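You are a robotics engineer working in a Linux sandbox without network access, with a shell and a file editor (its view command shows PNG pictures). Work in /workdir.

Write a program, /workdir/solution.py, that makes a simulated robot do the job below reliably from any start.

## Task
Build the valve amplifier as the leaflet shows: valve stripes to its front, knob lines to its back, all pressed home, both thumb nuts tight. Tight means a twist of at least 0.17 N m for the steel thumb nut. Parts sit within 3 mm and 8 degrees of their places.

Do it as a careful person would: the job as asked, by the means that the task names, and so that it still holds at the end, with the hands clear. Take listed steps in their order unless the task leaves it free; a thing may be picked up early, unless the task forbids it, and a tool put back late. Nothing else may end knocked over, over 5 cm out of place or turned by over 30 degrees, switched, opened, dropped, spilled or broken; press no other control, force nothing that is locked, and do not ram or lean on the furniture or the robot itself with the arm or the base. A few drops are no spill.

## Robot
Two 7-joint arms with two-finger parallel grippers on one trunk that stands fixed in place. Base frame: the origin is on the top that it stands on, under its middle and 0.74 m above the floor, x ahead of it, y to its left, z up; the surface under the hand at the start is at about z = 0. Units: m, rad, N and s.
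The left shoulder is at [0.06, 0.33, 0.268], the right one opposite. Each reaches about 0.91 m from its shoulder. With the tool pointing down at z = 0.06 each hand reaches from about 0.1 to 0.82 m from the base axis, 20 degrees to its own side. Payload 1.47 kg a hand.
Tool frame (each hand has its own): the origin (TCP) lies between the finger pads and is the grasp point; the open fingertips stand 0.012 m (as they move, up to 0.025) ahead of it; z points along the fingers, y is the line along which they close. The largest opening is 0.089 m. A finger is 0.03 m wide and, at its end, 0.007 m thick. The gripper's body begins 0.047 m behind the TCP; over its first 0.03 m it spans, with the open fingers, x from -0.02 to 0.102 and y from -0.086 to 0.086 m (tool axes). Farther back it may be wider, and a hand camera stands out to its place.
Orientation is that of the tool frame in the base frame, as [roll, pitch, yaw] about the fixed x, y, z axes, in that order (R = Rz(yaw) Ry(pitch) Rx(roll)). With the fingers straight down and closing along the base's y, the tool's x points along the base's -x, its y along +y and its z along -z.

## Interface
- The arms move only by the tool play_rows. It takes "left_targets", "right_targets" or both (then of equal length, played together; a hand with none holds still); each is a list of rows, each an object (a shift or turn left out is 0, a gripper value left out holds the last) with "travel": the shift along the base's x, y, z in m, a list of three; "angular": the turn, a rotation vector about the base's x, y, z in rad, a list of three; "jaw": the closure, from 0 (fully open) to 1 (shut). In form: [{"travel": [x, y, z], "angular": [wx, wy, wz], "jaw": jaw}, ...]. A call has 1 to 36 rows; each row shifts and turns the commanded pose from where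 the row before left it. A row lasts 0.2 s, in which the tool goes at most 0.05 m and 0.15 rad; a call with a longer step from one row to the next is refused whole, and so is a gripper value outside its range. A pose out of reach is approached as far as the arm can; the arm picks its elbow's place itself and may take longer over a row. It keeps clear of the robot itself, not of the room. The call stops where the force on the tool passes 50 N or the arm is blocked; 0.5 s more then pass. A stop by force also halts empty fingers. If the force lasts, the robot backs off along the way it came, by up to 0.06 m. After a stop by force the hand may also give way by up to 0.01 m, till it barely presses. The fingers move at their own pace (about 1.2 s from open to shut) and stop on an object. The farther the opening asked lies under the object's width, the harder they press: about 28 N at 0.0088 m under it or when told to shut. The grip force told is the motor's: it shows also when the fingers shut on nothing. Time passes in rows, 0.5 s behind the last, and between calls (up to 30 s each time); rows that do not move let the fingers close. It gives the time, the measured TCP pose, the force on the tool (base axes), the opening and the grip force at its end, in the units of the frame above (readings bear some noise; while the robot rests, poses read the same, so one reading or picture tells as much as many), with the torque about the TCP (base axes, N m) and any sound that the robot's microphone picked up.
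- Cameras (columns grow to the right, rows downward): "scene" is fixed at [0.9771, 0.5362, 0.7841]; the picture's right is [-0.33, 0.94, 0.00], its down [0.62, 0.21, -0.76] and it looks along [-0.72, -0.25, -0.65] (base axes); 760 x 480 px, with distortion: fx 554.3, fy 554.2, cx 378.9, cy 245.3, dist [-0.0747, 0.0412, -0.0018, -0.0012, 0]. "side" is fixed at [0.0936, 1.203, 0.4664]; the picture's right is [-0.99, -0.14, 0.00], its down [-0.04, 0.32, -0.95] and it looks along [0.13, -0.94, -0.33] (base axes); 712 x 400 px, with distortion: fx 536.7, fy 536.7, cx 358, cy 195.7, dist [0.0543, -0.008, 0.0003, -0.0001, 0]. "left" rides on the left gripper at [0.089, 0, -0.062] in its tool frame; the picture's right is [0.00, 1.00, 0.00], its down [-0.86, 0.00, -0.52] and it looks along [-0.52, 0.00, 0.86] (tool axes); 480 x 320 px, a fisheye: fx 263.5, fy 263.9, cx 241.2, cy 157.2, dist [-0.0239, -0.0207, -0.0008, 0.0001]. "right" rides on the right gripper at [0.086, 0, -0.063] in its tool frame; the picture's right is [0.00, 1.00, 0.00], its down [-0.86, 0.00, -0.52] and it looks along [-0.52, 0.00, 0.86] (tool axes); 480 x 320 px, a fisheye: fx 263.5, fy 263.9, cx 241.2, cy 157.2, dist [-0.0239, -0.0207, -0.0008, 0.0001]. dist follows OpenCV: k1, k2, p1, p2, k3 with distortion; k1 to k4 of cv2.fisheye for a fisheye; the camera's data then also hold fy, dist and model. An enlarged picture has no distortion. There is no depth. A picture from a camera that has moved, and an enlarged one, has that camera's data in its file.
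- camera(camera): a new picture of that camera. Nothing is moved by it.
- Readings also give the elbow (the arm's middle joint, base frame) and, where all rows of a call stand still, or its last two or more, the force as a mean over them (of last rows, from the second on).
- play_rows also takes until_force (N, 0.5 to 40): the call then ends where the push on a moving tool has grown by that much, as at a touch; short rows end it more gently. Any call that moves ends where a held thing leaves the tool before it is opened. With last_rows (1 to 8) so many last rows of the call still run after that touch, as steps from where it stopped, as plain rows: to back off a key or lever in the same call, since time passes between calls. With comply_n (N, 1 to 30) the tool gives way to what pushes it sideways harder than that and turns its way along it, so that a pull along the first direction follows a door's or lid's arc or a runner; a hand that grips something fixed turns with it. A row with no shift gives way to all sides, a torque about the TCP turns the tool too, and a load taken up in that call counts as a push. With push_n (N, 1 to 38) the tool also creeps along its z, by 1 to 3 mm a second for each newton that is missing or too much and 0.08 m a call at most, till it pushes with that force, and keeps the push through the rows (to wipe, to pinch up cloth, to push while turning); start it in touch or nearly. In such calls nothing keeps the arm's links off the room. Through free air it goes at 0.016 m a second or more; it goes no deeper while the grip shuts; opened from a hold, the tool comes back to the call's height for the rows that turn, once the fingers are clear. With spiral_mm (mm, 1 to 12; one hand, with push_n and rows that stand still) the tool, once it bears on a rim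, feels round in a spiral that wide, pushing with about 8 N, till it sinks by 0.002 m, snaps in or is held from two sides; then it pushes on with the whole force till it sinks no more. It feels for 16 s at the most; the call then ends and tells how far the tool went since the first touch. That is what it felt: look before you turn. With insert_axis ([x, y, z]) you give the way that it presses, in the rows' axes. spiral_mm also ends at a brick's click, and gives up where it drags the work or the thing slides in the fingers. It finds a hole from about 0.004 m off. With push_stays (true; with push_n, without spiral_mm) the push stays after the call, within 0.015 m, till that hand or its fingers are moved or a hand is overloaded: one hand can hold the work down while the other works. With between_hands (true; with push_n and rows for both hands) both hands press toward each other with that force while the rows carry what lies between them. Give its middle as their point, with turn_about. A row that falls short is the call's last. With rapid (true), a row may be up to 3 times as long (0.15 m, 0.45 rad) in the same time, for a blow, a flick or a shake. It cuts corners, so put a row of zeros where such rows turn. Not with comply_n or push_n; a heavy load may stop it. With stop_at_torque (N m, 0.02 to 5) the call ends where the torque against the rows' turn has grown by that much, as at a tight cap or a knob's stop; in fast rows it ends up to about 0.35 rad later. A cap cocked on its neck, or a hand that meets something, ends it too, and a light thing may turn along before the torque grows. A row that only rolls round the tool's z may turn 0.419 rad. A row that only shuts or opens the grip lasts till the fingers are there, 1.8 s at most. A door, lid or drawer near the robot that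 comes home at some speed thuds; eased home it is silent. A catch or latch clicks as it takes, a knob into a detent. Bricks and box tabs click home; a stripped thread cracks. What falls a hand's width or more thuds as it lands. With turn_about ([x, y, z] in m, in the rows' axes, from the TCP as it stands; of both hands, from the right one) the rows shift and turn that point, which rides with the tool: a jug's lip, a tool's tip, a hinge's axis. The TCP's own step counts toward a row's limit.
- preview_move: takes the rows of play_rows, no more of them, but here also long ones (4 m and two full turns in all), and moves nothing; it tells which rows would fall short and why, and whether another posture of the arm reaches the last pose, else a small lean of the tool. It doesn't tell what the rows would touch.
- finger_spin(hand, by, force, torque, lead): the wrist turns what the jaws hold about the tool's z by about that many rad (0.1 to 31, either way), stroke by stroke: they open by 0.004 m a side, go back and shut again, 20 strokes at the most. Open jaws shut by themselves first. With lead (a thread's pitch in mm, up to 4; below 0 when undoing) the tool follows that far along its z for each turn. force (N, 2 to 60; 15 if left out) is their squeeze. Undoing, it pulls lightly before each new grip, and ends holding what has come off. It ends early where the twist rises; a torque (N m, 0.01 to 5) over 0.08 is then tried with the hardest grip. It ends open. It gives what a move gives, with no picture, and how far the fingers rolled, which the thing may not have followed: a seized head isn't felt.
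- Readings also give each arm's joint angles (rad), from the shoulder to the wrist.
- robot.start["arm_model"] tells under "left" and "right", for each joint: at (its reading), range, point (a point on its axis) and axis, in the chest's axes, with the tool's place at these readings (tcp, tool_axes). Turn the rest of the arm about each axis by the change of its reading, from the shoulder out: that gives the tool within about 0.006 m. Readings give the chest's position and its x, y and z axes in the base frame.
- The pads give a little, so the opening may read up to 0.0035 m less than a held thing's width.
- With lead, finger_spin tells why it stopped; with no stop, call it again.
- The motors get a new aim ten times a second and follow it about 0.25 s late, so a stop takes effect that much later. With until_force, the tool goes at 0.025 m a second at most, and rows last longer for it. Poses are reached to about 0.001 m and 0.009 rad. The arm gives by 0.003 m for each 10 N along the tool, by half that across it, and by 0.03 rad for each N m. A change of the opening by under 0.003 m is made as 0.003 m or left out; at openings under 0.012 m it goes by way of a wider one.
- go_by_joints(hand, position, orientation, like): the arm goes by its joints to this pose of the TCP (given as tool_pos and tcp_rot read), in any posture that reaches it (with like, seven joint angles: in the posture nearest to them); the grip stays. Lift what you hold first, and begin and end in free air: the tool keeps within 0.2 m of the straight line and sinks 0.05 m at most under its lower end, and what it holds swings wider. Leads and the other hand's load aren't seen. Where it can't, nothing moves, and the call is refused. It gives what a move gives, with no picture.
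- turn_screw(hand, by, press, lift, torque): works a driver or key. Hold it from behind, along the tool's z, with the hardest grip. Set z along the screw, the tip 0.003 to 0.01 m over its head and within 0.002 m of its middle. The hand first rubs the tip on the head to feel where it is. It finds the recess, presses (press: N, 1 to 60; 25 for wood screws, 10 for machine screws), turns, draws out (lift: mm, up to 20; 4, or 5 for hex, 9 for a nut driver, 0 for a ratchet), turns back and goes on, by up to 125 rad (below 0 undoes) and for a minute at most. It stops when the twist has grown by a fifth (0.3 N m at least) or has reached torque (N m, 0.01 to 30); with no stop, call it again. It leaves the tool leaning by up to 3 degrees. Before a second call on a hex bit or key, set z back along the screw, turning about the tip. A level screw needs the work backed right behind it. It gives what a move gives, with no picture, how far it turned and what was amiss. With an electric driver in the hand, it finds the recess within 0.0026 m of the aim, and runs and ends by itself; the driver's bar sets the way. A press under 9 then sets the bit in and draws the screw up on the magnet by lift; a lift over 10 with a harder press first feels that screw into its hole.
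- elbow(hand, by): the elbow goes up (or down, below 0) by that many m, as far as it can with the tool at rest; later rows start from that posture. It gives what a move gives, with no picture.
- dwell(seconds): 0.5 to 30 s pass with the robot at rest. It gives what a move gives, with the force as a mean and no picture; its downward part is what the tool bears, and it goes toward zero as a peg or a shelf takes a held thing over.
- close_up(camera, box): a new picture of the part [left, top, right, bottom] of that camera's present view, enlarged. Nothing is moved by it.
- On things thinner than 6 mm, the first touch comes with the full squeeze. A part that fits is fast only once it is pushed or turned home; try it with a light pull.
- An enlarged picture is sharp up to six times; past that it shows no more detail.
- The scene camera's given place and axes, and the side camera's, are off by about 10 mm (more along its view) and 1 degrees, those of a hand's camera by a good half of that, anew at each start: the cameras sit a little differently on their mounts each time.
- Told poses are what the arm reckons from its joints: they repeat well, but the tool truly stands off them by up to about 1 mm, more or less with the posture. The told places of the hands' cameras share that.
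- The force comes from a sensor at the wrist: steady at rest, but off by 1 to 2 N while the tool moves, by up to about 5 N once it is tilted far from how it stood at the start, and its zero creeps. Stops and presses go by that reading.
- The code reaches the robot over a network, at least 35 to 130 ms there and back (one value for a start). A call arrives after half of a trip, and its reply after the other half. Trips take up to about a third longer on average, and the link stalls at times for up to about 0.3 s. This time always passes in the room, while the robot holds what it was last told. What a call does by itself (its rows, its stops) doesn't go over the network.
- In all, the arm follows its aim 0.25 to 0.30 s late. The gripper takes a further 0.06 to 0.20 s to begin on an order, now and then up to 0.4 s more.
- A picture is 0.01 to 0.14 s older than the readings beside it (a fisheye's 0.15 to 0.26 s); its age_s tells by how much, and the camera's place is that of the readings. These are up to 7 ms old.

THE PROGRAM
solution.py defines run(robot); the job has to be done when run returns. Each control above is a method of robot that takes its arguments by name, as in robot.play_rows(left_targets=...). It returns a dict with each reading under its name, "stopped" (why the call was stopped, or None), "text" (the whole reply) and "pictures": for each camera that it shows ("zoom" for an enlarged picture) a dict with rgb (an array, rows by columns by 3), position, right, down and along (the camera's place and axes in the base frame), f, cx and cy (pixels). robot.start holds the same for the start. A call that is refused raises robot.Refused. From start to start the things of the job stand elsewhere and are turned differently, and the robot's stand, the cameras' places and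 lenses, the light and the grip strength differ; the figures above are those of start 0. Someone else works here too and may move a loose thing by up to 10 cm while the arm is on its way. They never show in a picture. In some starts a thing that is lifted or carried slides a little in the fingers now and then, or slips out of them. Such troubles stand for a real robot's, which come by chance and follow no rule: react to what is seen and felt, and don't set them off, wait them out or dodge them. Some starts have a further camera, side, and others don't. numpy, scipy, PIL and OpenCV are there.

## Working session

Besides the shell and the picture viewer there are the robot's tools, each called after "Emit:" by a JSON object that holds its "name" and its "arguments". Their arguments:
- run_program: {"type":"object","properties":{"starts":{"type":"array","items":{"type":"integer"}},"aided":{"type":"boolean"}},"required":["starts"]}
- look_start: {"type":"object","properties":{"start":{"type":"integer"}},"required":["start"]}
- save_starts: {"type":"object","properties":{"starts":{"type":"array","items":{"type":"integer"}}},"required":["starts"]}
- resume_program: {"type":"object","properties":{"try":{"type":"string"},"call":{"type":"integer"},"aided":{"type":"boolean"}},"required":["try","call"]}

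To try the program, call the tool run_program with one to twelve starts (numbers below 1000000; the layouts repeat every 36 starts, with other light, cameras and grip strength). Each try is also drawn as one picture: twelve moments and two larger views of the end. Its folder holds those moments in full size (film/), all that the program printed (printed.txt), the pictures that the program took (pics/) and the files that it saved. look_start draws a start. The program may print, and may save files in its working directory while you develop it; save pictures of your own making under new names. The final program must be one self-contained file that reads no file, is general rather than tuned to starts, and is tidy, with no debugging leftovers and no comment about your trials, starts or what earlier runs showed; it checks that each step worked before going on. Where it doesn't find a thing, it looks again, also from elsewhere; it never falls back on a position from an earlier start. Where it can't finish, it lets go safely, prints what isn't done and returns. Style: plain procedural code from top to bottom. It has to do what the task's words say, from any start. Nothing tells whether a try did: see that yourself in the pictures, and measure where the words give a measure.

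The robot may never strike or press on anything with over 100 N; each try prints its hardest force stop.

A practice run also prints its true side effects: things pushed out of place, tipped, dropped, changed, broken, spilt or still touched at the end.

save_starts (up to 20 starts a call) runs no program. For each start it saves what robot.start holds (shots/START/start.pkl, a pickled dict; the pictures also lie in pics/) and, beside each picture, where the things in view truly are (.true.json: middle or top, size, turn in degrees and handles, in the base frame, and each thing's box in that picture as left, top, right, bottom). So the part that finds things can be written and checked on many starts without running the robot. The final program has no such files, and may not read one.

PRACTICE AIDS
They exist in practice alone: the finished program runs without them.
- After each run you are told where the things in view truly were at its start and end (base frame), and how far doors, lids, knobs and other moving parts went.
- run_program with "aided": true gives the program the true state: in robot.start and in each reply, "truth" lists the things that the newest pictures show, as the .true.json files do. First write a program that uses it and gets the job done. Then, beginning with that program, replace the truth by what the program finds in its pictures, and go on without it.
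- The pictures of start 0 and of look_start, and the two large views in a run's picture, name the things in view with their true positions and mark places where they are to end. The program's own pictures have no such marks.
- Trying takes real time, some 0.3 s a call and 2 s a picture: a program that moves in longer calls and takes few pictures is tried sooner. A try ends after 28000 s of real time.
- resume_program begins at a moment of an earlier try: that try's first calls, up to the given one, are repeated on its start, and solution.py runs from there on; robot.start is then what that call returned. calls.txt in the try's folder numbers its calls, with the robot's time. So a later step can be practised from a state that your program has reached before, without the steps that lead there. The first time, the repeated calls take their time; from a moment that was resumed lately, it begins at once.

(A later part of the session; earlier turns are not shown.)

View /workdir/v/a.png

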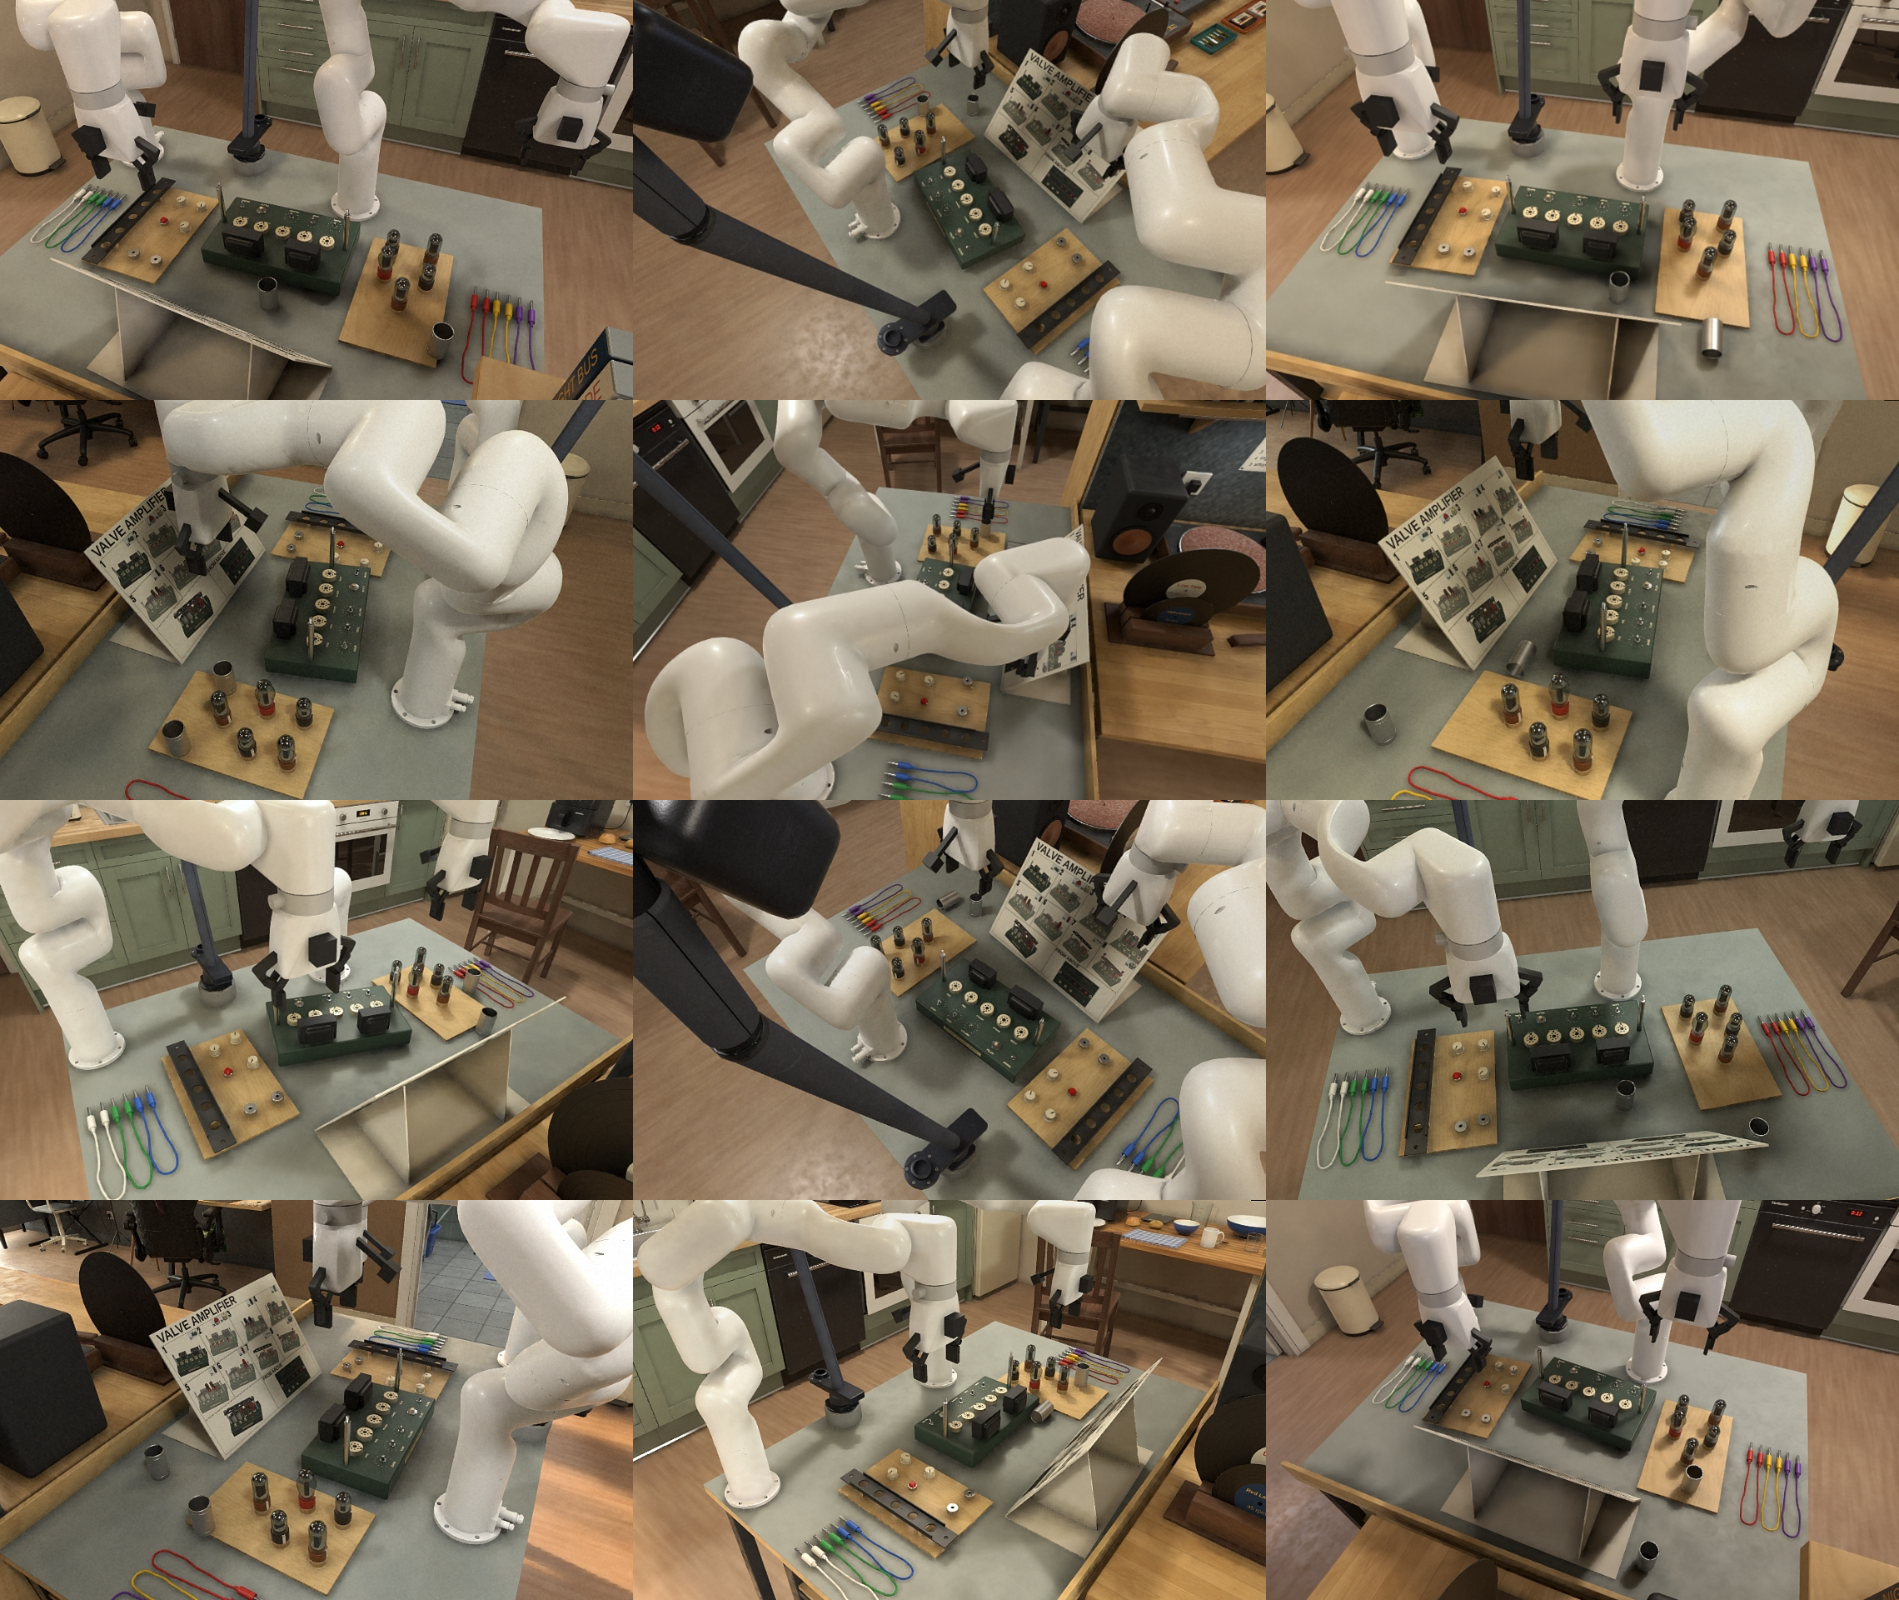

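```bash
cd /workdir; cat > tab.py <<'E'
import pickle,json,glob
def things(s):
    out=[]
    for f in glob.glob(f'shots/{s}/pics/*.true.json'):
        for t in json.load(open(f))['things']:
            if not any(t['name']==o['name'] and t.get('centre',t.get('top'))==o.get('centre',o.get('top')) for o in out): out.append(t)
    return out
if __name__=='__main__':
    names={}
    for s in range(36):
        for t in things(s):
            names.setdefault(t['name'],[]).append((s,t))
    for n,l in names.items(): print(n,len(l),{k:v for k,v in l[0][1].items() if k!='box'})
    for s in range(36):
        d=pickle.load(open(f'shots/{s}/start.pkl','rb'))
        T=things(s)
        def f(n): return ' '.join(f"({t['centre'][0]:.3f},{t['centre'][1]:.3f},{t['centre'][2]:.3f},y{t.get('yaw',0):.0f},t{t.get('tilt',0):.0f})" for t in T if t['name']==n)
        print(s,len(d['pictures']),'ch',f('amplifier chassis'),'sh',f('valve shield'),'lf',f('amplifier leaflet'),'gd',f('valve guard'),'fat',f('fat valve'))
E
python3 tab.py
```

```text
amplifier chassis 36 {'name': 'amplifier chassis', 'centre': [0.275, 0.218, 0.085], 'size': [0.32, 0.19, 0.169], 'yaw': -88.0, 'tilt': 0, 'foot_top_z': [0.0, 0.169]}
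valve shield 72 {'name': 'valve shield', 'centre': [0.424, 0.598, 0.042], 'size': [0.039, 0.039, 0.066], 'yaw': -110.0, 'tilt': 0, 'foot_top_z': [0.009, 0.075]}
valve guard 36 {'name': 'valve guard', 'centre': [0.32, -0.165, 0.031], 'size': [0.32, 0.044, 0.012], 'yaw': 0.0, 'tilt': 0, 'foot_top_z': [0.025, 0.037]}
short valve 72 {'name': 'short valve', 'centre': [0.209, 0.458, 0.047], 'size': [0.032, 0.032, 0.074], 'yaw': -64.0, 'tilt': 0, 'foot_top_z': [0.01, 0.084]}
tall valve 72 {'name': 'tall valve', 'centre': [0.207, 0.548, 0.055], 'size': [0.032, 0.032, 0.09], 'yaw': -79.0, 'tilt': 0, 'foot_top_z': [0.01, 0.1]}
fat valve 36 {'name': 'fat valve', 'centre': [0.284, 0.459, 0.058], 'size': [0.038, 0.038, 0.096], 'yaw': -54.0, 'tilt': 0, 'foot_top_z': [0.01, 0.106]}
cream knob 108 {'name': 'cream knob', 'centre': [0.22, -0.03, 0.018], 'size': [0.027, 0.027, 0.018], 'yaw': -60.0, 'tilt': 0, 'foot_top_z': [0.009, 0.027]}
red lamp cap 36 {'name': 'red lamp cap', 'centre': [0.3, -0.09, 0.018], 'size': [0.021, 0.021, 0.018], 'yaw': -90.0, 'tilt': 0, 'foot_top_z': [0.009, 0.027]}
steel thumb nut 72 {'name': 'steel thumb nut', 'centre': [0.42, -0.03, 0.018], 'size': [0.025, 0.025, 0.017], 'yaw': -90.0, 'tilt': 0, 'foot_top_z': [0.009, 0.026]}
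yellow synth plug 3 {'name': 'yellow synth plug', 'centre': [0.27, 0.726, 0.007], 'size': [0.014, 0.014, 0.07], 'yaw': -90.0, 'tilt': 90, 'foot_top_z': [0.0, 0.014]}
amplifier leaflet 17 {'name': 'amplifier leaflet', 'centre': [0.602, 0.193, 0.133], 'size': [0.42, 0.193, 0.265], 'yaw': -88.0, 'tilt': 0, 'foot_top_z': [0.0, 0.265]}
valve board 9 {'name': 'valve board', 'centre': [0.315, 0.495, 0.011], 'size': [0.19, 0.3, 0.022], 'yaw': -90.0, 'tilt': 0, 'foot_top_z': [0.0, 0.022]}
blue synth lead 1 {'name': 'blue synth lead', 'centre': [0.436, -0.518, 0.002], 'corners': [[0.504, -0.529, 0.002], [0.505, -0.504, 0.002], [0.353, -0.505, 0.007], [0.353, -0.531, 0.007]], 'top_z': 0.007}
knob board 6 {'name': 'knob board', 'centre': [0.37, -0.105, 0.013], 'size': [0.2, 0.3, 0.025], 'yaw': -90.0, 'tilt': 0, 'foot_top_z': [0.0, 0.025]}
0 4 ch (0.275,0.218,0.085,y-88,t0) sh (0.424,0.598,0.042,y-110,t0) (0.427,0.250,0.033,y56,t0) lf  gd (0.320,-0.165,0.031,y0,t0) fat (0.284,0.459,0.058,y-54,t0)
1 4 ch (0.279,0.208,0.085,y-100,t0) sh (0.392,0.591,0.042,y-49,t0) (0.533,0.504,0.033,y15,t0) lf (0.602,0.193,0.133,y-88,t0) gd (0.320,-0.165,0.031,y0,t0) fat (0.290,0.455,0.058,y-55,t0)
2 4 ch (0.304,0.204,0.085,y-91,t0) sh (0.511,0.518,0.019,y89,t90) (0.444,0.326,0.033,y-165,t0) lf (0.590,0.210,0.133,y-88,t0) gd (0.315,-0.152,0.031,y2,t0) fat (0.290,0.455,0.058,y-55,t0)
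3 4 ch (0.314,0.190,0.085,y-81,t0) sh (0.462,0.575,0.042,y-76,t0) (0.439,0.427,0.042,y-114,t0) lf (0.645,0.186,0.133,y-93,t0) gd (0.370,-0.165,0.031,y0,t0) fat (0.340,0.455,0.058,y-55,t0)
4 4 ch (0.281,0.214,0.085,y-95,t0) sh (0.387,0.568,0.042,y88,t0) (0.507,0.511,0.019,y-93,t90) lf  gd (0.315,-0.168,0.031,y0,t0) fat (0.284,0.450,0.058,y-55,t0)
5 4 ch (0.331,-0.060,0.085,y-80,t0) sh (0.458,0.129,0.020,y-175,t90) (0.602,0.374,0.033,y12,t0) lf  gd (0.367,-0.414,0.031,y1,t0) fat (0.336,0.222,0.058,y-54,t0)
6 4 ch (0.292,0.198,0.085,y-107,t0) sh (0.348,0.624,0.033,y-177,t0) (0.492,0.515,0.033,y-46,t0) lf (0.615,0.209,0.133,y-90,t0) gd (0.320,-0.165,0.031,y0,t0) fat (0.290,0.455,0.058,y-55,t0)
7 4 ch (0.290,0.190,0.085,y-84,t0) sh (0.517,0.583,0.020,y86,t90) (0.553,0.496,0.033,y-127,t0) lf (0.604,0.190,0.133,y-93,t0) gd (0.313,-0.162,0.031,y0,t0) fat (0.290,0.455,0.058,y-55,t0)
8 4 ch (0.257,0.190,0.085,y-92,t0) sh (0.547,0.506,0.033,y-16,t0) (0.415,0.268,0.033,y-168,t0) lf (0.594,0.206,0.133,y-94,t0) gd (0.313,-0.166,0.031,y-1,t0) fat (0.283,0.471,0.058,y-54,t0)
9 4 ch (0.304,0.206,0.085,y-90,t0) sh (0.473,0.585,0.042,y163,t0) (0.653,0.512,0.033,y-73,t0) lf  gd (0.370,-0.165,0.031,y0,t0) fat (0.333,0.455,0.058,y-57,t0)
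10 4 ch (0.315,0.212,0.085,y-89,t0) sh (0.426,0.357,0.020,y2,t90) (0.434,0.572,0.042,y49,t0) lf  gd (0.370,-0.165,0.031,y0,t0) fat (0.340,0.455,0.058,y-55,t0)
11 4 ch (0.262,0.217,0.085,y-96,t0) sh (0.625,0.473,0.033,y176,t0) (0.422,0.525,0.042,y139,t0) lf (0.582,0.217,0.133,y-91,t0) gd (0.318,-0.158,0.031,y2,t0) fat (0.285,0.460,0.058,y-55,t0)
12 4 ch (0.284,0.180,0.085,y-96,t0) sh (0.515,0.542,0.033,y157,t0) (0.528,0.454,0.033,y82,t0) lf  gd (0.316,-0.174,0.031,y1,t0) fat (0.289,0.445,0.058,y-55,t0)
13 4 ch (0.276,0.207,0.085,y-88,t0) sh (0.601,0.514,0.033,y91,t0) (0.427,0.273,0.033,y126,t0) lf  gd (0.309,-0.167,0.031,y-2,t0) fat (0.290,0.455,0.058,y-55,t0)
14 4 ch (0.286,0.189,0.085,y-94,t0) sh (0.511,0.532,0.033,y105,t0) (0.372,0.592,0.042,y-72,t0) lf (0.585,0.190,0.133,y-91,t0) gd (0.320,-0.165,0.031,y0,t0) fat (0.290,0.455,0.058,y-55,t0)
15 4 ch (0.350,-0.036,0.085,y-96,t0) sh (0.490,0.263,0.042,y-99,t0) (0.169,0.051,0.033,y88,t0) lf (0.654,-0.043,0.133,y-87,t0) gd (0.370,-0.415,0.031,y0,t0) fat (0.340,0.205,0.058,y-55,t0)
16 4 ch (0.262,0.200,0.085,y-106,t0) sh (0.524,0.623,0.033,y-1,t0) (0.456,0.513,0.042,y161,t0) lf  gd (0.317,-0.159,0.031,y1,t0) fat (0.290,0.455,0.058,y-55,t0)
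17 4 ch (0.273,0.192,0.085,y-102,t0) sh (0.407,0.641,0.022,y177,t84) (0.456,0.480,0.042,y-110,t0) lf  gd (0.320,-0.165,0.031,y0,t0) fat (0.287,0.451,0.058,y-54,t0)
18 4 ch (0.282,0.210,0.085,y-90,t0) sh (0.506,0.630,0.033,y-150,t0) (0.437,0.310,0.033,y-123,t0) lf (0.590,0.191,0.133,y-91,t0) gd (0.315,-0.163,0.031,y2,t0) fat (0.290,0.455,0.058,y-55,t0)
19 4 ch (0.273,0.222,0.085,y-92,t0) sh (0.343,0.569,0.042,y-65,t0) (0.455,0.160,0.033,y-153,t0) lf  gd (0.320,-0.165,0.031,y0,t0) fat (0.290,0.455,0.058,y-55,t0)
20 4 ch (0.276,0.209,0.085,y-83,t0) sh (0.365,0.432,0.042,y130,t0) (0.456,0.313,0.033,y-10,t0) lf  gd (0.316,-0.165,0.031,y0,t0) fat (0.285,0.451,0.058,y-53,t0)
21 4 ch (0.285,0.194,0.085,y-101,t0) sh (0.513,0.613,0.019,y-59,t90) (0.363,0.667,0.023,y2,t90) lf  gd (0.320,-0.165,0.031,y0,t0) fat (0.290,0.455,0.058,y-55,t0)
22 4 ch (0.301,0.193,0.085,y-103,t0) sh (0.524,0.537,0.033,y-120,t0) (0.376,0.415,0.042,y16,t0) lf (0.607,0.205,0.133,y-91,t0) gd (0.320,-0.165,0.031,y0,t0) fat (0.290,0.455,0.058,y-55,t0)
23 4 ch (0.289,0.211,0.085,y-83,t0) sh (0.547,0.560,0.033,y-103,t0) (0.566,0.467,0.033,y-67,t0) lf  gd (0.320,-0.165,0.031,y0,t0) fat (0.290,0.455,0.058,y-55,t0)
24 4 ch (0.282,0.205,0.085,y-91,t0) sh (0.454,0.519,0.042,y-104,t0) (0.560,0.459,0.033,y164,t0) lf  gd (0.320,-0.165,0.031,y0,t0) fat (0.290,0.455,0.058,y-55,t0)
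25 4 ch (0.285,0.205,0.085,y-84,t0) sh (0.586,0.507,0.033,y102,t0) (0.465,0.467,0.042,y-178,t0) lf  gd (0.315,-0.161,0.031,y0,t0) fat (0.288,0.463,0.058,y-54,t0)
26 4 ch (0.261,0.216,0.085,y-90,t0) sh (0.523,0.482,0.033,y21,t0) (0.444,0.263,0.033,y-62,t0) lf (0.597,0.220,0.133,y-93,t0) gd (0.307,-0.173,0.031,y-3,t0) fat (0.290,0.455,0.058,y-55,t0)
27 4 ch (0.262,0.220,0.085,y-90,t0) sh (0.446,0.320,0.033,y60,t0) (0.570,0.481,0.033,y-174,t0) lf  gd (0.320,-0.165,0.031,y0,t0) fat (0.286,0.468,0.058,y-56,t0)
28 4 ch (0.342,0.181,0.085,y-88,t0) sh (0.624,0.473,0.033,y119,t0) (0.429,0.442,0.042,y-1,t0) lf  gd (0.370,-0.165,0.031,y0,t0) fat (0.333,0.483,0.058,y-58,t0)
29 4 ch (0.281,0.185,0.085,y-91,t0) sh (0.547,0.574,0.033,y120,t0) (0.435,0.290,0.033,y135,t0) lf (0.587,0.203,0.133,y-88,t0) gd (0.320,-0.165,0.031,y0,t0) fat (0.290,0.455,0.058,y-55,t0)
30 4 ch (0.278,0.191,0.085,y-90,t0) sh (0.399,0.431,0.042,y-172,t0) (0.338,0.605,0.042,y93,t0) lf  gd (0.317,-0.151,0.031,y-1,t0) fat (0.284,0.475,0.058,y-53,t0)
31 4 ch (0.273,0.209,0.085,y-92,t0) sh (0.424,0.298,0.033,y-43,t0) (0.434,0.102,0.033,y-178,t0) lf (0.581,0.180,0.133,y-90,t0) gd (0.320,-0.165,0.031,y0,t0) fat (0.290,0.455,0.058,y-55,t0)
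32 4 ch (0.297,0.190,0.085,y-87,t0) sh (0.412,0.572,0.042,y-124,t0) (0.435,0.406,0.042,y24,t0) lf (0.604,0.198,0.133,y-90,t0) gd (0.316,-0.166,0.031,y4,t0) fat (0.286,0.449,0.058,y-56,t0)
33 4 ch (0.306,0.203,0.085,y-75,t0) sh (0.380,0.435,0.042,y-117,t0) (0.542,0.468,0.033,y-77,t0) lf (0.597,0.204,0.133,y-85,t0) gd (0.320,-0.165,0.031,y0,t0) fat (0.283,0.463,0.058,y-56,t0)
34 4 ch (0.259,0.195,0.085,y-91,t0) sh (0.446,0.458,0.042,y45,t0) (0.466,0.345,0.019,y4,t90) lf  gd (0.320,-0.165,0.031,y0,t0) fat (0.285,0.441,0.058,y-56,t0)
35 4 ch (0.268,0.187,0.085,y-88,t0) sh (0.335,0.667,0.023,y178,t90) (0.458,0.297,0.033,y173,t0) lf (0.608,0.225,0.133,y-87,t0) gd (0.320,-0.165,0.031,y0,t0) fat (0.290,0.455,0.058,y-55,t0)
```

```bash
cd /workdir; python3 - <<'E'
from tab import *
for s in range(36):
    d=pickle.load(open(f'shots/{s}/start.pkl','rb'))
    T=things(s)
    def f(n): return ' '.join(f"({t['centre'][0]:.3f},{t['centre'][1]:.3f},{t['centre'][2]*1000:.0f},y{t.get('yaw',0):.0f}"+(f",t{t['tilt']}" if t['tilt'] else '')+")" for t in T if t['name']==n)
    print(s,'k',f('cream knob'),'c',f('red lamp cap'),'n',f('steel thumb nut'))
for s in range(36):
    d=pickle.load(open(f'shots/{s}/start.pkl','rb'))
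    T=things(s)
    def f(n): return ' '.join(f"({t['centre'][0]:.3f},{t['centre'][1]:.3f},y{t.get('yaw',0):.0f}"+(f",t{t['tilt']}" if t['tilt'] else '')+")" for t in T if t['name']==n)
    print(s,'s',f('short valve'),'t',f('tall valve'), 'L',[round(x,2) for x in d['left_tool_pos']],'R',[round(x,2) for x in d['right_tool_pos']],[round(float(x),2) for x in d['pictures']['scene']['position']])
E
```

```text
0 k (0.220,-0.030,18,y-60) (0.220,-0.090,18,y-110) (0.300,-0.030,18,y-130) c (0.300,-0.090,18,y-90) n (0.420,-0.030,18,y-90) (0.420,-0.090,18,y-90)
1 k (0.220,-0.030,18,y-60) (0.220,-0.090,18,y-110) (0.300,-0.030,18,y-130) c (0.300,-0.090,18,y-90) n (0.420,-0.030,18,y-90) (0.420,-0.090,18,y-90)
2 k (0.210,-0.021,18,y-58) (0.208,-0.099,18,y-152) (0.290,-0.018,18,y-128) c (0.292,-0.078,18,y-88) n (0.410,-0.014,18,y-88) (0.412,-0.074,18,y-88)
3 k (0.270,-0.030,18,y-60) (0.252,-0.110,18,y14) (0.350,-0.030,18,y-130) c (0.350,-0.090,18,y-90) n (0.470,-0.030,18,y-90) (0.470,-0.090,18,y-90)
4 k (0.216,-0.033,18,y-60) (0.215,-0.093,18,y-110) (0.296,-0.033,18,y-130) c (0.295,-0.093,18,y-90) n (0.401,-0.019,18,y-126) (0.399,-0.103,18,y4)
5 k (0.278,-0.293,18,y-64) (0.283,-0.344,18,y-156) (0.345,-0.280,18,y-129) c (0.346,-0.340,18,y-89) n (0.465,-0.277,18,y-89) (0.466,-0.337,18,y-89)
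6 k (0.206,-0.033,18,y67) (0.220,-0.090,18,y-110) (0.300,-0.030,18,y-130) c (0.300,-0.090,18,y-90) n (0.420,-0.030,18,y-90) (0.420,-0.090,18,y-90)
7 k (0.213,-0.027,18,y-60) (0.213,-0.087,18,y-110) (0.293,-0.027,18,y-130) c (0.293,-0.087,18,y-90) n (0.413,-0.028,18,y-90) (0.413,-0.088,18,y-90)
8 k (0.216,-0.029,18,y-61) (0.215,-0.089,18,y-111) (0.296,-0.031,18,y-131) c (0.295,-0.091,18,y-91) n (0.416,-0.033,18,y-91) (0.424,-0.080,18,y-1)
9 k (0.270,-0.030,18,y-60) (0.270,-0.090,18,y-110) (0.350,-0.030,18,y-130) c (0.350,-0.090,18,y-90) n (0.485,-0.042,18,y-71) (0.470,-0.090,18,y-90)
10 k (0.270,-0.030,18,y-60) (0.285,-0.090,18,y-170) (0.350,-0.030,18,y-130) c (0.350,-0.090,18,y-90) n (0.470,-0.030,18,y-90) (0.470,-0.090,18,y-90)
11 k (0.215,-0.037,18,y-59) (0.215,-0.087,18,y-108) (0.293,-0.023,18,y-128) c (0.295,-0.083,18,y-88) n (0.413,-0.019,18,y-88) (0.415,-0.079,18,y-88)
12 k (0.215,-0.040,18,y-59) (0.216,-0.100,18,y-109) (0.295,-0.039,18,y-129) c (0.296,-0.099,18,y-89) n (0.415,-0.038,18,y-89) (0.433,-0.093,18,y18)
13 k (0.214,-0.029,18,y-62) (0.212,-0.089,18,y-112) (0.294,-0.032,18,y-132) c (0.292,-0.091,18,y-92) n (0.428,-0.048,18,y-154) (0.412,-0.096,18,y-92)
14 k (0.207,-0.037,18,y-92) (0.220,-0.090,18,y-110) (0.300,-0.030,18,y-130) c (0.300,-0.090,18,y-90) n (0.439,-0.025,18,y53) (0.420,-0.090,18,y-90)
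15 k (0.281,-0.284,18,y133) (0.270,-0.340,18,y-110) (0.350,-0.280,18,y-130) c (0.350,-0.340,18,y-90) n (0.470,-0.280,18,y-90) (0.470,-0.340,18,y-90)
16 k (0.214,-0.027,18,y-59) (0.232,-0.107,18,y1) (0.294,-0.025,18,y-129) c (0.295,-0.085,18,y-89) n (0.413,-0.022,18,y-89) (0.395,-0.089,18,y-88)
17 k (0.220,-0.030,18,y-60) (0.232,-0.102,18,y173) (0.300,-0.030,18,y-130) c (0.300,-0.090,18,y-90) n (0.420,-0.030,18,y-90) (0.420,-0.090,18,y-90)
18 k (0.211,-0.032,18,y-58) (0.230,-0.079,18,y91) (0.291,-0.029,18,y-128) c (0.293,-0.089,18,y-88) n (0.411,-0.025,18,y-88) (0.413,-0.085,18,y-88)
19 k (0.220,-0.030,18,y-60) (0.235,-0.107,18,y55) (0.300,-0.030,18,y-130) c (0.300,-0.090,18,y-90) n (0.420,-0.030,18,y-90) (0.436,-0.103,18,y-2)
20 k (0.215,-0.031,18,y-60) (0.234,-0.087,18,y62) (0.295,-0.030,18,y-130) c (0.295,-0.090,18,y-90) n (0.415,-0.029,18,y-90) (0.400,-0.098,18,y85)
21 k (0.220,-0.030,18,y-60) (0.220,-0.090,18,y-110) (0.300,-0.030,18,y-130) c (0.300,-0.090,18,y-90) n (0.420,-0.030,18,y-90) (0.420,-0.090,18,y-90)
22 k (0.220,-0.030,18,y-60) (0.220,-0.090,18,y-110) (0.300,-0.030,18,y-130) c (0.300,-0.090,18,y-90) n (0.410,-0.048,18,y174) (0.420,-0.090,18,y-90)
23 k (0.220,-0.030,18,y-60) (0.220,-0.090,18,y-110) (0.300,-0.030,18,y-130) c (0.300,-0.090,18,y-90) n (0.420,-0.030,18,y-90) (0.404,-0.099,18,y140)
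24 k (0.220,-0.030,18,y-60) (0.206,-0.089,18,y120) (0.300,-0.030,18,y-130) c (0.300,-0.090,18,y-90) n (0.420,-0.030,18,y-90) (0.425,-0.074,18,y24)
25 k (0.200,-0.039,18,y18) (0.207,-0.101,18,y33) (0.295,-0.026,18,y-130) c (0.295,-0.086,18,y-90) n (0.415,-0.025,18,y-90) (0.415,-0.085,18,y-90)
26 k (0.214,-0.033,18,y-63) (0.211,-0.093,18,y-113) (0.294,-0.037,18,y-133) c (0.291,-0.097,18,y-93) n (0.414,-0.043,18,y-93) (0.411,-0.103,18,y-93)
27 k (0.220,-0.030,18,y-60) (0.220,-0.090,18,y-110) (0.300,-0.030,18,y-130) c (0.300,-0.090,18,y-90) n (0.406,-0.015,18,y-55) (0.420,-0.090,18,y-90)
28 k (0.270,-0.030,18,y-60) (0.270,-0.090,18,y-110) (0.350,-0.030,18,y-130) c (0.350,-0.090,18,y-90) n (0.470,-0.030,18,y-90) (0.478,-0.103,18,y104)
29 k (0.220,-0.030,18,y-60) (0.220,-0.090,18,y-110) (0.300,-0.030,18,y-130) c (0.300,-0.090,18,y-90) n (0.431,-0.015,18,y89) (0.420,-0.090,18,y-90)
30 k (0.219,-0.015,18,y-61) (0.209,-0.092,18,y143) (0.299,-0.016,18,y-131) c (0.298,-0.076,18,y-91) n (0.437,-0.022,18,y-159) (0.418,-0.078,18,y-91)
31 k (0.220,-0.030,18,y-60) (0.220,-0.090,18,y-110) (0.300,-0.030,18,y-130) c (0.300,-0.090,18,y-90) n (0.429,-0.015,18,y89) (0.420,-0.090,18,y-90)
32 k (0.206,-0.039,18,y-56) (0.225,-0.112,18,y-106) (0.286,-0.033,18,y-126) c (0.290,-0.093,18,y-86) n (0.406,-0.024,18,y-86) (0.431,-0.096,18,y-180)
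33 k (0.220,-0.030,18,y-60) (0.220,-0.090,18,y-110) (0.300,-0.030,18,y-130) c (0.300,-0.090,18,y-90) n (0.435,-0.036,18,y-100) (0.420,-0.090,18,y-90)
34 k (0.239,-0.033,18,y137) (0.220,-0.090,18,y-110) (0.300,-0.030,18,y-130) c (0.300,-0.090,18,y-90) n (0.436,-0.031,18,y37) (0.420,-0.090,18,y-90)
35 k (0.204,-0.043,18,y-72) (0.220,-0.090,18,y-110) (0.300,-0.030,18,y-130) c (0.300,-0.090,18,y-90) n (0.420,-0.030,18,y-90) (0.420,-0.090,18,y-90)
0 s (0.209,0.458,y-64) (0.282,0.549,y-119) t (0.207,0.548,y-79) (0.353,0.506,y-104) L [0.11, 0.73, 0.27] R [0.46, 0.01, 0.3] [0.98, 0.54, 0.78]
1 s (0.215,0.455,y-65) (0.290,0.545,y-120) t (0.215,0.545,y-80) (0.360,0.500,y-105) L [0.38, 0.36, 0.34] R [0.46, 0.02, 0.3] [-0.08, -0.22, 0.94]
2 s (0.215,0.455,y-65) (0.290,0.545,y-120) t (0.215,0.545,y-80) (0.360,0.500,y-105) L [0.32, 0.34, 0.37] R [0.46, -0.02, 0.35] [0.94, 0.34, 0.77]
3 s (0.265,0.455,y-65) (0.340,0.545,y-120) t (0.265,0.545,y-80) (0.410,0.500,y-105) L [0.47, 0.35, 0.29] R [0.46, -0.01, 0.31] [0.1, 0.91, 0.78]
4 s (0.209,0.451,y-65) (0.285,0.540,y-120) t (0.210,0.541,y-80) (0.355,0.495,y-105) L [0.39, 0.41, 0.27] R [0.51, -0.04, 0.28] [0.42, -0.37, 0.9]
5 s (0.261,0.220,y-64) (0.334,0.312,y-119) t (0.259,0.310,y-79) (0.405,0.268,y-104) L [0.46, 0.0, 0.37] R [0.41, -0.49, 0.28] [0.1, 0.75, 0.71]
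6 s (0.215,0.455,y-65) (0.290,0.545,y-120) t (0.215,0.545,y-80) (0.360,0.500,y-105) L [0.39, 0.41, 0.32] R [0.46, 0.02, 0.29] [0.91, -0.24, 0.67]
7 s (0.215,0.455,y-65) (0.290,0.545,y-120) t (0.215,0.545,y-80) (0.360,0.500,y-105) L [0.34, 0.32, 0.37] R [0.46, 0.02, 0.35] [-0.15, -0.18, 0.91]
8 s (0.208,0.470,y-64) (0.282,0.561,y-119) t (0.207,0.560,y-79) (0.352,0.517,y-104) L [0.11, 0.73, 0.37] R [0.39, 0.04, 0.32] [0.91, 0.11, 0.9]
9 s (0.258,0.457,y-67) (0.336,0.545,y-122) t (0.261,0.547,y-82) (0.405,0.498,y-107) L [0.36, 0.29, 0.34] R [0.46, 0.02, 0.28] [0.03, 0.95, 0.66]
10 s (0.265,0.455,y-65) (0.340,0.545,y-120) t (0.265,0.545,y-80) (0.410,0.500,y-105) L [0.43, 0.42, 0.28] R [0.39, -0.04, 0.33] [0.96, -0.69, 0.82]
11 s (0.210,0.461,y-65) (0.286,0.550,y-120) t (0.211,0.551,y-80) (0.356,0.505,y-105) L [0.35, 0.42, 0.37] R [0.46, 0.0, 0.28] [0.95, 0.46, 0.83]
12 s (0.214,0.446,y-65) (0.289,0.535,y-120) t (0.214,0.536,y-80) (0.359,0.489,y-105) L [0.13, 0.72, 0.31] R [0.39, -0.06, 0.29] [0.83, -0.3, 0.75]
13 s (0.215,0.455,y-65) (0.290,0.545,y-120) t (0.215,0.545,y-80) (0.360,0.500,y-105) L [0.43, 0.48, 0.33] R [0.39, -0.03, 0.29] [0.87, -0.18, 0.83]
14 s (0.215,0.455,y-65) (0.290,0.545,y-120) t (0.215,0.545,y-80) (0.360,0.500,y-105) L [0.12, 0.73, 0.3] R [0.46, -0.01, 0.27] [0.58, 0.77, 0.97]
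15 s (0.265,0.205,y-65) (0.340,0.295,y-120) t (0.265,0.295,y-80) (0.410,0.250,y-105) L [0.46, 0.02, 0.33] R [0.4, -0.47, 0.35] [0.11, -0.79, 0.72]
16 s (0.215,0.455,y-65) (0.290,0.545,y-120) t (0.251,0.529,y-20,t91) (0.360,0.500,y-105) L [0.11, 0.73, 0.27] R [0.51, -0.0, 0.28] [0.8, 0.8, 0.81]
17 s (0.212,0.450,y-64) (0.286,0.541,y-119) t (0.211,0.540,y-79) (0.357,0.497,y-104) L [0.39, 0.39, 0.32] R [0.39, -0.04, 0.33] [0.8, -0.21, 0.83]
18 s (0.215,0.455,y-65) (0.290,0.545,y-120) t (0.215,0.545,y-80) (0.360,0.500,y-105) L [0.37, 0.34, 0.31] R [0.46, 0.03, 0.33] [1.0, -0.01, 0.72]
19 s (0.215,0.455,y-65) (0.283,0.562,y68) t (0.215,0.545,y-80) (0.360,0.500,y-105) L [0.1, 0.73, 0.34] R [0.39, -0.03, 0.29] [0.95, 0.32, 0.88]
20 s (0.210,0.448,y-63) (0.282,0.541,y-118) t (0.207,0.538,y-78) (0.354,0.498,y-103) L [0.39, 0.39, 0.3] R [0.46, -0.03, 0.37] [0.81, 0.34, 0.89]
21 s (0.215,0.455,y-65) (0.290,0.545,y-120) t (0.215,0.545,y-80) (0.360,0.500,y-105) L [0.12, 0.73, 0.32] R [0.39, -0.04, 0.31] [0.88, 0.09, 0.93]
22 s (0.215,0.455,y-65) (0.290,0.545,y-120) t (0.215,0.545,y-80) (0.360,0.500,y-105) L [0.4, 0.34, 0.31] R [0.49, -0.02, 0.35] [0.1, 0.94, 0.68]
23 s (0.215,0.455,y-65) (0.290,0.545,y-120) t (0.215,0.545,y-80) (0.360,0.500,y-105) L [0.11, 0.73, 0.34] R [0.39, -0.04, 0.33] [0.89, -0.32, 1.2]
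24 s (0.215,0.455,y-65) (0.290,0.545,y-120) t (0.215,0.545,y-80) (0.364,0.460,y164,t91) L [0.4, 0.44, 0.28] R [0.46, 0.02, 0.33] [0.95, -0.13, 0.71]
25 s (0.213,0.462,y-64) (0.287,0.553,y-119) t (0.212,0.552,y-79) (0.358,0.509,y-104) L [0.4, 0.5, 0.33] R [0.46, 0.01, 0.36] [0.95, -0.06, 0.76]
26 s (0.215,0.455,y-65) (0.290,0.545,y-120) t (0.215,0.545,y-80) (0.360,0.500,y-105) L [0.37, 0.38, 0.36] R [0.46, -0.0, 0.32] [0.93, 0.89, 1.02]
27 s (0.211,0.469,y-66) (0.287,0.558,y-121) t (0.212,0.559,y-81) (0.357,0.512,y-106) L [0.39, 0.51, 0.3] R [0.39, -0.03, 0.34] [0.01, 0.95, 0.67]
28 s (0.259,0.486,y-68) (0.338,0.572,y-123) t (0.263,0.576,y-83) (0.406,0.524,y-108) L [0.43, 0.45, 0.32] R [0.32, -0.03, 0.37] [0.15, 0.96, 0.73]
29 s (0.215,0.455,y-65) (0.290,0.545,y-120) t (0.215,0.545,y-80) (0.360,0.500,y-105) L [0.39, 0.36, 0.29] R [0.39, 0.01, 0.37] [-0.21, -0.3, 0.81]
30 s (0.210,0.473,y-63) (0.281,0.565,y-118) t (0.206,0.563,y-78) (0.353,0.523,y-103) L [0.1, 0.73, 0.3] R [0.46, 0.0, 0.32] [0.62, 0.92, 0.83]
31 s (0.215,0.455,y-65) (0.290,0.545,y-120) t (0.215,0.545,y-80) (0.360,0.500,y-105) L [0.11, 0.73, 0.31] R [0.51, -0.05, 0.27] [0.47, 0.92, 0.9]
32 s (0.211,0.450,y-66) (0.288,0.539,y-121) t (0.213,0.540,y-81) (0.357,0.493,y-106) L [0.4, 0.4, 0.3] R [0.46, 0.02, 0.28] [0.94, -0.08, 0.74]
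33 s (0.208,0.465,y-66) (0.284,0.553,y-121) t (0.209,0.555,y-81) (0.354,0.507,y-106) L [0.36, 0.4, 0.34] R [0.51, -0.02, 0.34] [1.18, -0.14, 1.0]
34 s (0.210,0.441,y-66) (0.286,0.531,y-121) t (0.211,0.531,y-81) (0.355,0.485,y-106) L [0.38, 0.37, 0.32] R [0.39, 0.03, 0.33] [0.83, -0.02, 0.85]
35 s (0.215,0.455,y-65) (0.290,0.545,y-120) t (0.215,0.545,y-80) (0.360,0.500,y-105) L [0.45, 0.36, 0.29] R [0.46, 0.01, 0.36] [0.89, 0.45, 0.89]
```

```bash
cd /workdir; cat > base.py <<'E'
import numpy as np, cv2, pickle
from scipy.spatial.transform import Rotation as Rot
S={}
def upd(r):
    S['r']=r
    return r
def pose(h):
    r=S['r']
    return np.array(r[h+'_tool_pos']), Rot.from_euler('xyz',r[h+'_tcp_rot']).as_matrix()
def down(yaw,pitch=0):
    # yaw 0: tool x along -X ; pitch>0 leans the fingers toward tool -x
    return Rot.from_euler('z',yaw).as_matrix()@np.diag([-1.,1,-1])@Rot.from_euler('y',-pitch).as_matrix()
def move(robot,h,p,R=None,jaw=None,step=0.045,astep=0.14,**kw):
    p0,R0=pose(h)
    if R is None: R=R0
    d=np.array(p)-p0; w=Rot.from_matrix(R@R0.T).as_rotvec()
    n=max(1,int(np.ceil(max(np.linalg.norm(d)/step,np.linalg.norm(w)/astep))))
    row={'travel':(d/n).tolist(),'angular':(w/n).tolist()}
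    if jaw is not None: row['jaw']=jaw
    while n>0:
        k=min(n,36); n-=k
        r=upd(robot.play_rows(**{h+'_targets':[row]*k},**kw))
        if r['stopped']: print('stopped',r['stopped']); break
    return r
def save(name,pic):
    cv2.imwrite(name+'.png',pic['rgb'][:,:,::-1])
    pickle.dump(pic,open(name+'.pkl','wb'))
def snap(robot,c,name,box=None):
    r=robot.camera(camera=c) if box is None else robot.close_up(camera=c,box=box)
    pic=r['pictures'][c if box is None else 'zoom']
    save(name,pic)
    return r
E
cat base.py > solution.py; cat >> solution.py <<'E'
def run(robot):
    upd(robot.start)
    r=move(robot,'right',[0.40,-0.15,0.33])
    print(r['text']); print(r.keys(), r['pictures'].keys())
    r=move(robot,'left',[0.40,0.2,0.27],down(0,0.45))
    r=snap(robot,'left','leaf')
    print(r['text']); print(r.keys())
    r=snap(robot,'left','leafz',[80,20,400,240])
    print(r['text']); print({k:(v if k!='rgb' else v.shape) for k,v in r['pictures']['zoom'].items()})
    for i,(x,y) in enumerate([(80,20),(240,20),(80,130),(240,130)]):
        r=snap(robot,'left',f'leaf{i}',[x,y,x+160,y+110])
    print({k:(v if k!='rgb' else v.shape) for k,v in r['pictures']['zoom'].items()})
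    r=move(robot,'left',[0.25,0.2,0.25],down(0,-0.3))
    snap(robot,'left','ch')
    snap(robot,'left','chz',[100,40,380,260])
E
```

```text
(no output)
```

Emit:
{"name": "run_program", "arguments": {"starts": [1], "aided": true}}

```text
start 1: the program ran to its end; ended at 7 s after 11 calls; force stops 0; side effects: none; picture: runs/003_start1/film.png
truly, at the start (base frame, m): amplifier chassis middle [0.279, 0.208, 0.085], turned -100.0 degrees; valve shield middle [0.392, 0.591, 0.042], turned -49.0 degrees; valve shield middle [0.533, 0.504, 0.033], turned 15.0 degrees; valve guard middle [0.32, -0.165, 0.031], turned 0.0 degrees; short valve middle [0.215, 0.455, 0.047], turned -65.0 degrees; short valve middle [0.29, 0.545, 0.047], turned -120.0 degrees; tall valve middle [0.215, 0.545, 0.055], turned -80.0 degrees; tall valve middle [0.36, 0.5, 0.055], turned -105.0 degrees; fat valve middle [0.29, 0.455, 0.058], turned -55.0 degrees; cream knob middle [0.22, -0.03, 0.018], turned -60.0 degrees; cream knob middle [0.22, -0.09, 0.018], turned -110.0 degrees; cream knob middle [0.3, -0.03, 0.018], turned -130.0 degrees; red lamp cap middle [0.3, -0.09, 0.018], turned -90.0 degrees; steel thumb nut middle [0.42, -0.03, 0.018], turned -90.0 degrees; steel thumb nut middle [0.42, -0.09, 0.018], turned -90.0 degrees; amplifier leaflet middle [0.602, 0.193, 0.133], turned -88.0 degrees
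truly, at the end (base frame, m): amplifier chassis middle [0.279, 0.208, 0.085], turned -100.0 degrees; valve shield middle [0.392, 0.591, 0.042], turned -49.0 degrees; valve shield middle [0.533, 0.504, 0.033], turned 15.0 degrees; valve guard middle [0.32, -0.165, 0.031], turned 0.0 degrees; short valve middle [0.215, 0.455, 0.047], turned -65.0 degrees; short valve middle [0.29, 0.545, 0.047], turned -120.0 degrees; tall valve middle [0.215, 0.545, 0.055], turned -80.0 degrees; tall valve middle [0.36, 0.5, 0.055], turned -105.0 degrees; fat valve middle [0.29, 0.455, 0.058], turned -55.0 degrees; cream knob middle [0.22, -0.03, 0.018], turned -60.0 degrees; cream knob middle [0.22, -0.09, 0.018], turned -110.0 degrees; cream knob middle [0.3, -0.03, 0.018], turned -130.0 degrees; red lamp cap middle [0.3, -0.09, 0.018], turned -90.0 degrees; steel thumb nut middle [0.42, -0.03, 0.018], turned -90.0 degrees; steel thumb nut middle [0.42, -0.09, 0.018], turned -90.0 degrees; knob board middle [0.32, -0.105, 0.013], turned -90.0 degrees
time_s: 2.2
left_tool_pos: [0.3841, 0.3628, 0.3382]
left_tcp_rot: [3.138, 0.003, -3.14]
left_wrist_force: [-0.3, -0.2, -0.1]
left_wrist_torque: [0.03, -0.04, 0.0]
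left_gripper_width: 0.0889
left_finger_force: 0.1
left_joint angles: [1.236, -0.96, -0.787, 2.155, -0.635, 1.738, -2.55]
left_elbow: [0.0232, 0.5491, 0.4661]
right_tool_pos: [0.4006, -0.1498, 0.3306]
right_tcp_rot: [-3.142, 0.0, -3.141]
right_wrist_force: [0.0, 0.4, 0.0]
right_wrist_torque: [-0.05, 0.0, 0.0]
right_gripper_width: 0.0889
right_finger_force: 0.1
right_joint angles: [0.443, -0.318, 0.037, 2.068, 0.012, 1.391, -2.665]
right_elbow: [0.022, -0.3459, 0.5629]
right joints allow a turn about the tool's z of: [6.283, -0.349]
chest position: [0.0, 0.0, 0.2681]
chest axes: [[1.0, 0.0, 0.0], [0.0, 1.0, 0.0], [0.0, 0.0, 1.0]]
dict_keys(['stopped', 'text', 'time_s', 'left_tool_pos', 'left_tcp_rot', 'left_wrist_force', 'left_wrist_torque', 'left_gripper_width', 'left_finger_force', 'left_joint angles', 'left_elbow', 'right_tool_pos', 'right_tcp_rot', 'right_wrist_force', 'right_wrist_torque', 'right_gripper_width', 'right_finger_force', 'right_joint angles', 'right_elbow', "right joints allow a turn about the tool's z of", 'chest position', 'chest axes', 'truth', 'pictures']) dict_keys([])
taken
dict_keys(['stopped', 'text', 'taken', 'truth', 'pictures'])
1.12 times; it has an f, cx and cy of its own
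{'position': array([0.2951, 0.2006, 0.2884]), 'right': array([ 0.0047,  1.    , -0.002 ]), 'down': array([ 0.5453, -0.0009,  0.8383]), 'along': array([ 0.8383, -0.005 , -0.5453]), 'f': 294.6, 'cx': 242.4, 'cy': 286.4, 'age_s': 0.236, 'rgb': (480, 480, 3)}
{'position': array([0.2951, 0.2005, 0.2885]), 'right': array([ 0.0048,  1.    , -0.0024]), 'down': array([ 5.451e-01, -7.000e-04,  8.383e-01]), 'along': array([ 0.8383, -0.0054, -0.5451]), 'f': 651.0, 'cx': 2.8, 'cy': 154.7, 'age_s': 0.235, 'rgb': (480, 480, 3)}
```

```bash
cd /workdir; ls runs/003_start1 runs/003_start1/pics; cat runs/003_start1/calls.txt; cat > mont.py <<'E'
import cv2,sys,numpy as np
def mont(files,out,cols=3,size=None,label=False):
    ims=[cv2.imread(f) if isinstance(f,str) else f for f in files]
    H=max(i.shape[0] for i in ims);W=max(i.shape[1] for i in ims)
    if size: 
        s=size/W; ims=[cv2.resize(i,None,fx=s,fy=s,interpolation=cv2.INTER_AREA if s<1 else cv2.INTER_CUBIC) for i in ims]
        H=max(i.shape[0] for i in ims);W=max(i.shape[1] for i in ims)
    rows=-(-len(ims)//cols)
    o=np.zeros((rows*H,cols*W,3),np.uint8)
    for k,i in enumerate(ims):
        o[k//cols*H:k//cols*H+i.shape[0],k%cols*W:k%cols*W+i.shape[1]]=i
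        if label and isinstance(files[k],str): cv2.putText(o,files[k].split('/')[-1][:-4],(k%cols*W+3,k//cols*H+12),0,0.45,(0,255,255),1)
    cv2.imwrite(out,o)
if __name__=='__main__':
    mont(sys.argv[3:],'v/a.png',int(sys.argv[1]),int(sys.argv[2]) or None,True)
E
cd runs/003_start1; cd ../..; python3 mont.py 3 0 runs/003_start1/{leaf,leafz,leaf0,leaf1,leaf2,leaf3,ch,chz}.png
```

```text
runs/003_start1:
calls.txt
ch.pkl
ch.png
chz.pkl
chz.png
film
film.png
leaf.pkl
leaf.png
leaf0.pkl
leaf0.png
leaf1.pkl
leaf1.png
leaf2.pkl
leaf2.png
leaf3.pkl
leaf3.png
leafz.pkl
leafz.png
pics
printed.txt
solution.py

runs/003_start1/pics:
000_left.json
000_left.png
000_right.json
000_right.png
000_scene.json
000_scene.png
000_side.json
000_side.png
003_left.json
003_left.png
004_zoom.json
004_zoom.png
005_zoom.json
005_zoom.png
006_zoom.json
006_zoom.png
007_zoom.json
007_zoom.png
008_zoom.json
008_zoom.png
011_left.json
011_left.png
012_zoom.json
012_zoom.png
1 2.2 s play_rows
2 3.9 s play_rows
3 4.1 s camera
4 4.3 s close_up
5 4.4 s close_up
6 4.5 s close_up
7 4.7 s close_up
8 4.8 s close_up
9 6.7 s play_rows
10 6.8 s camera
11 6.9 s close_up
```

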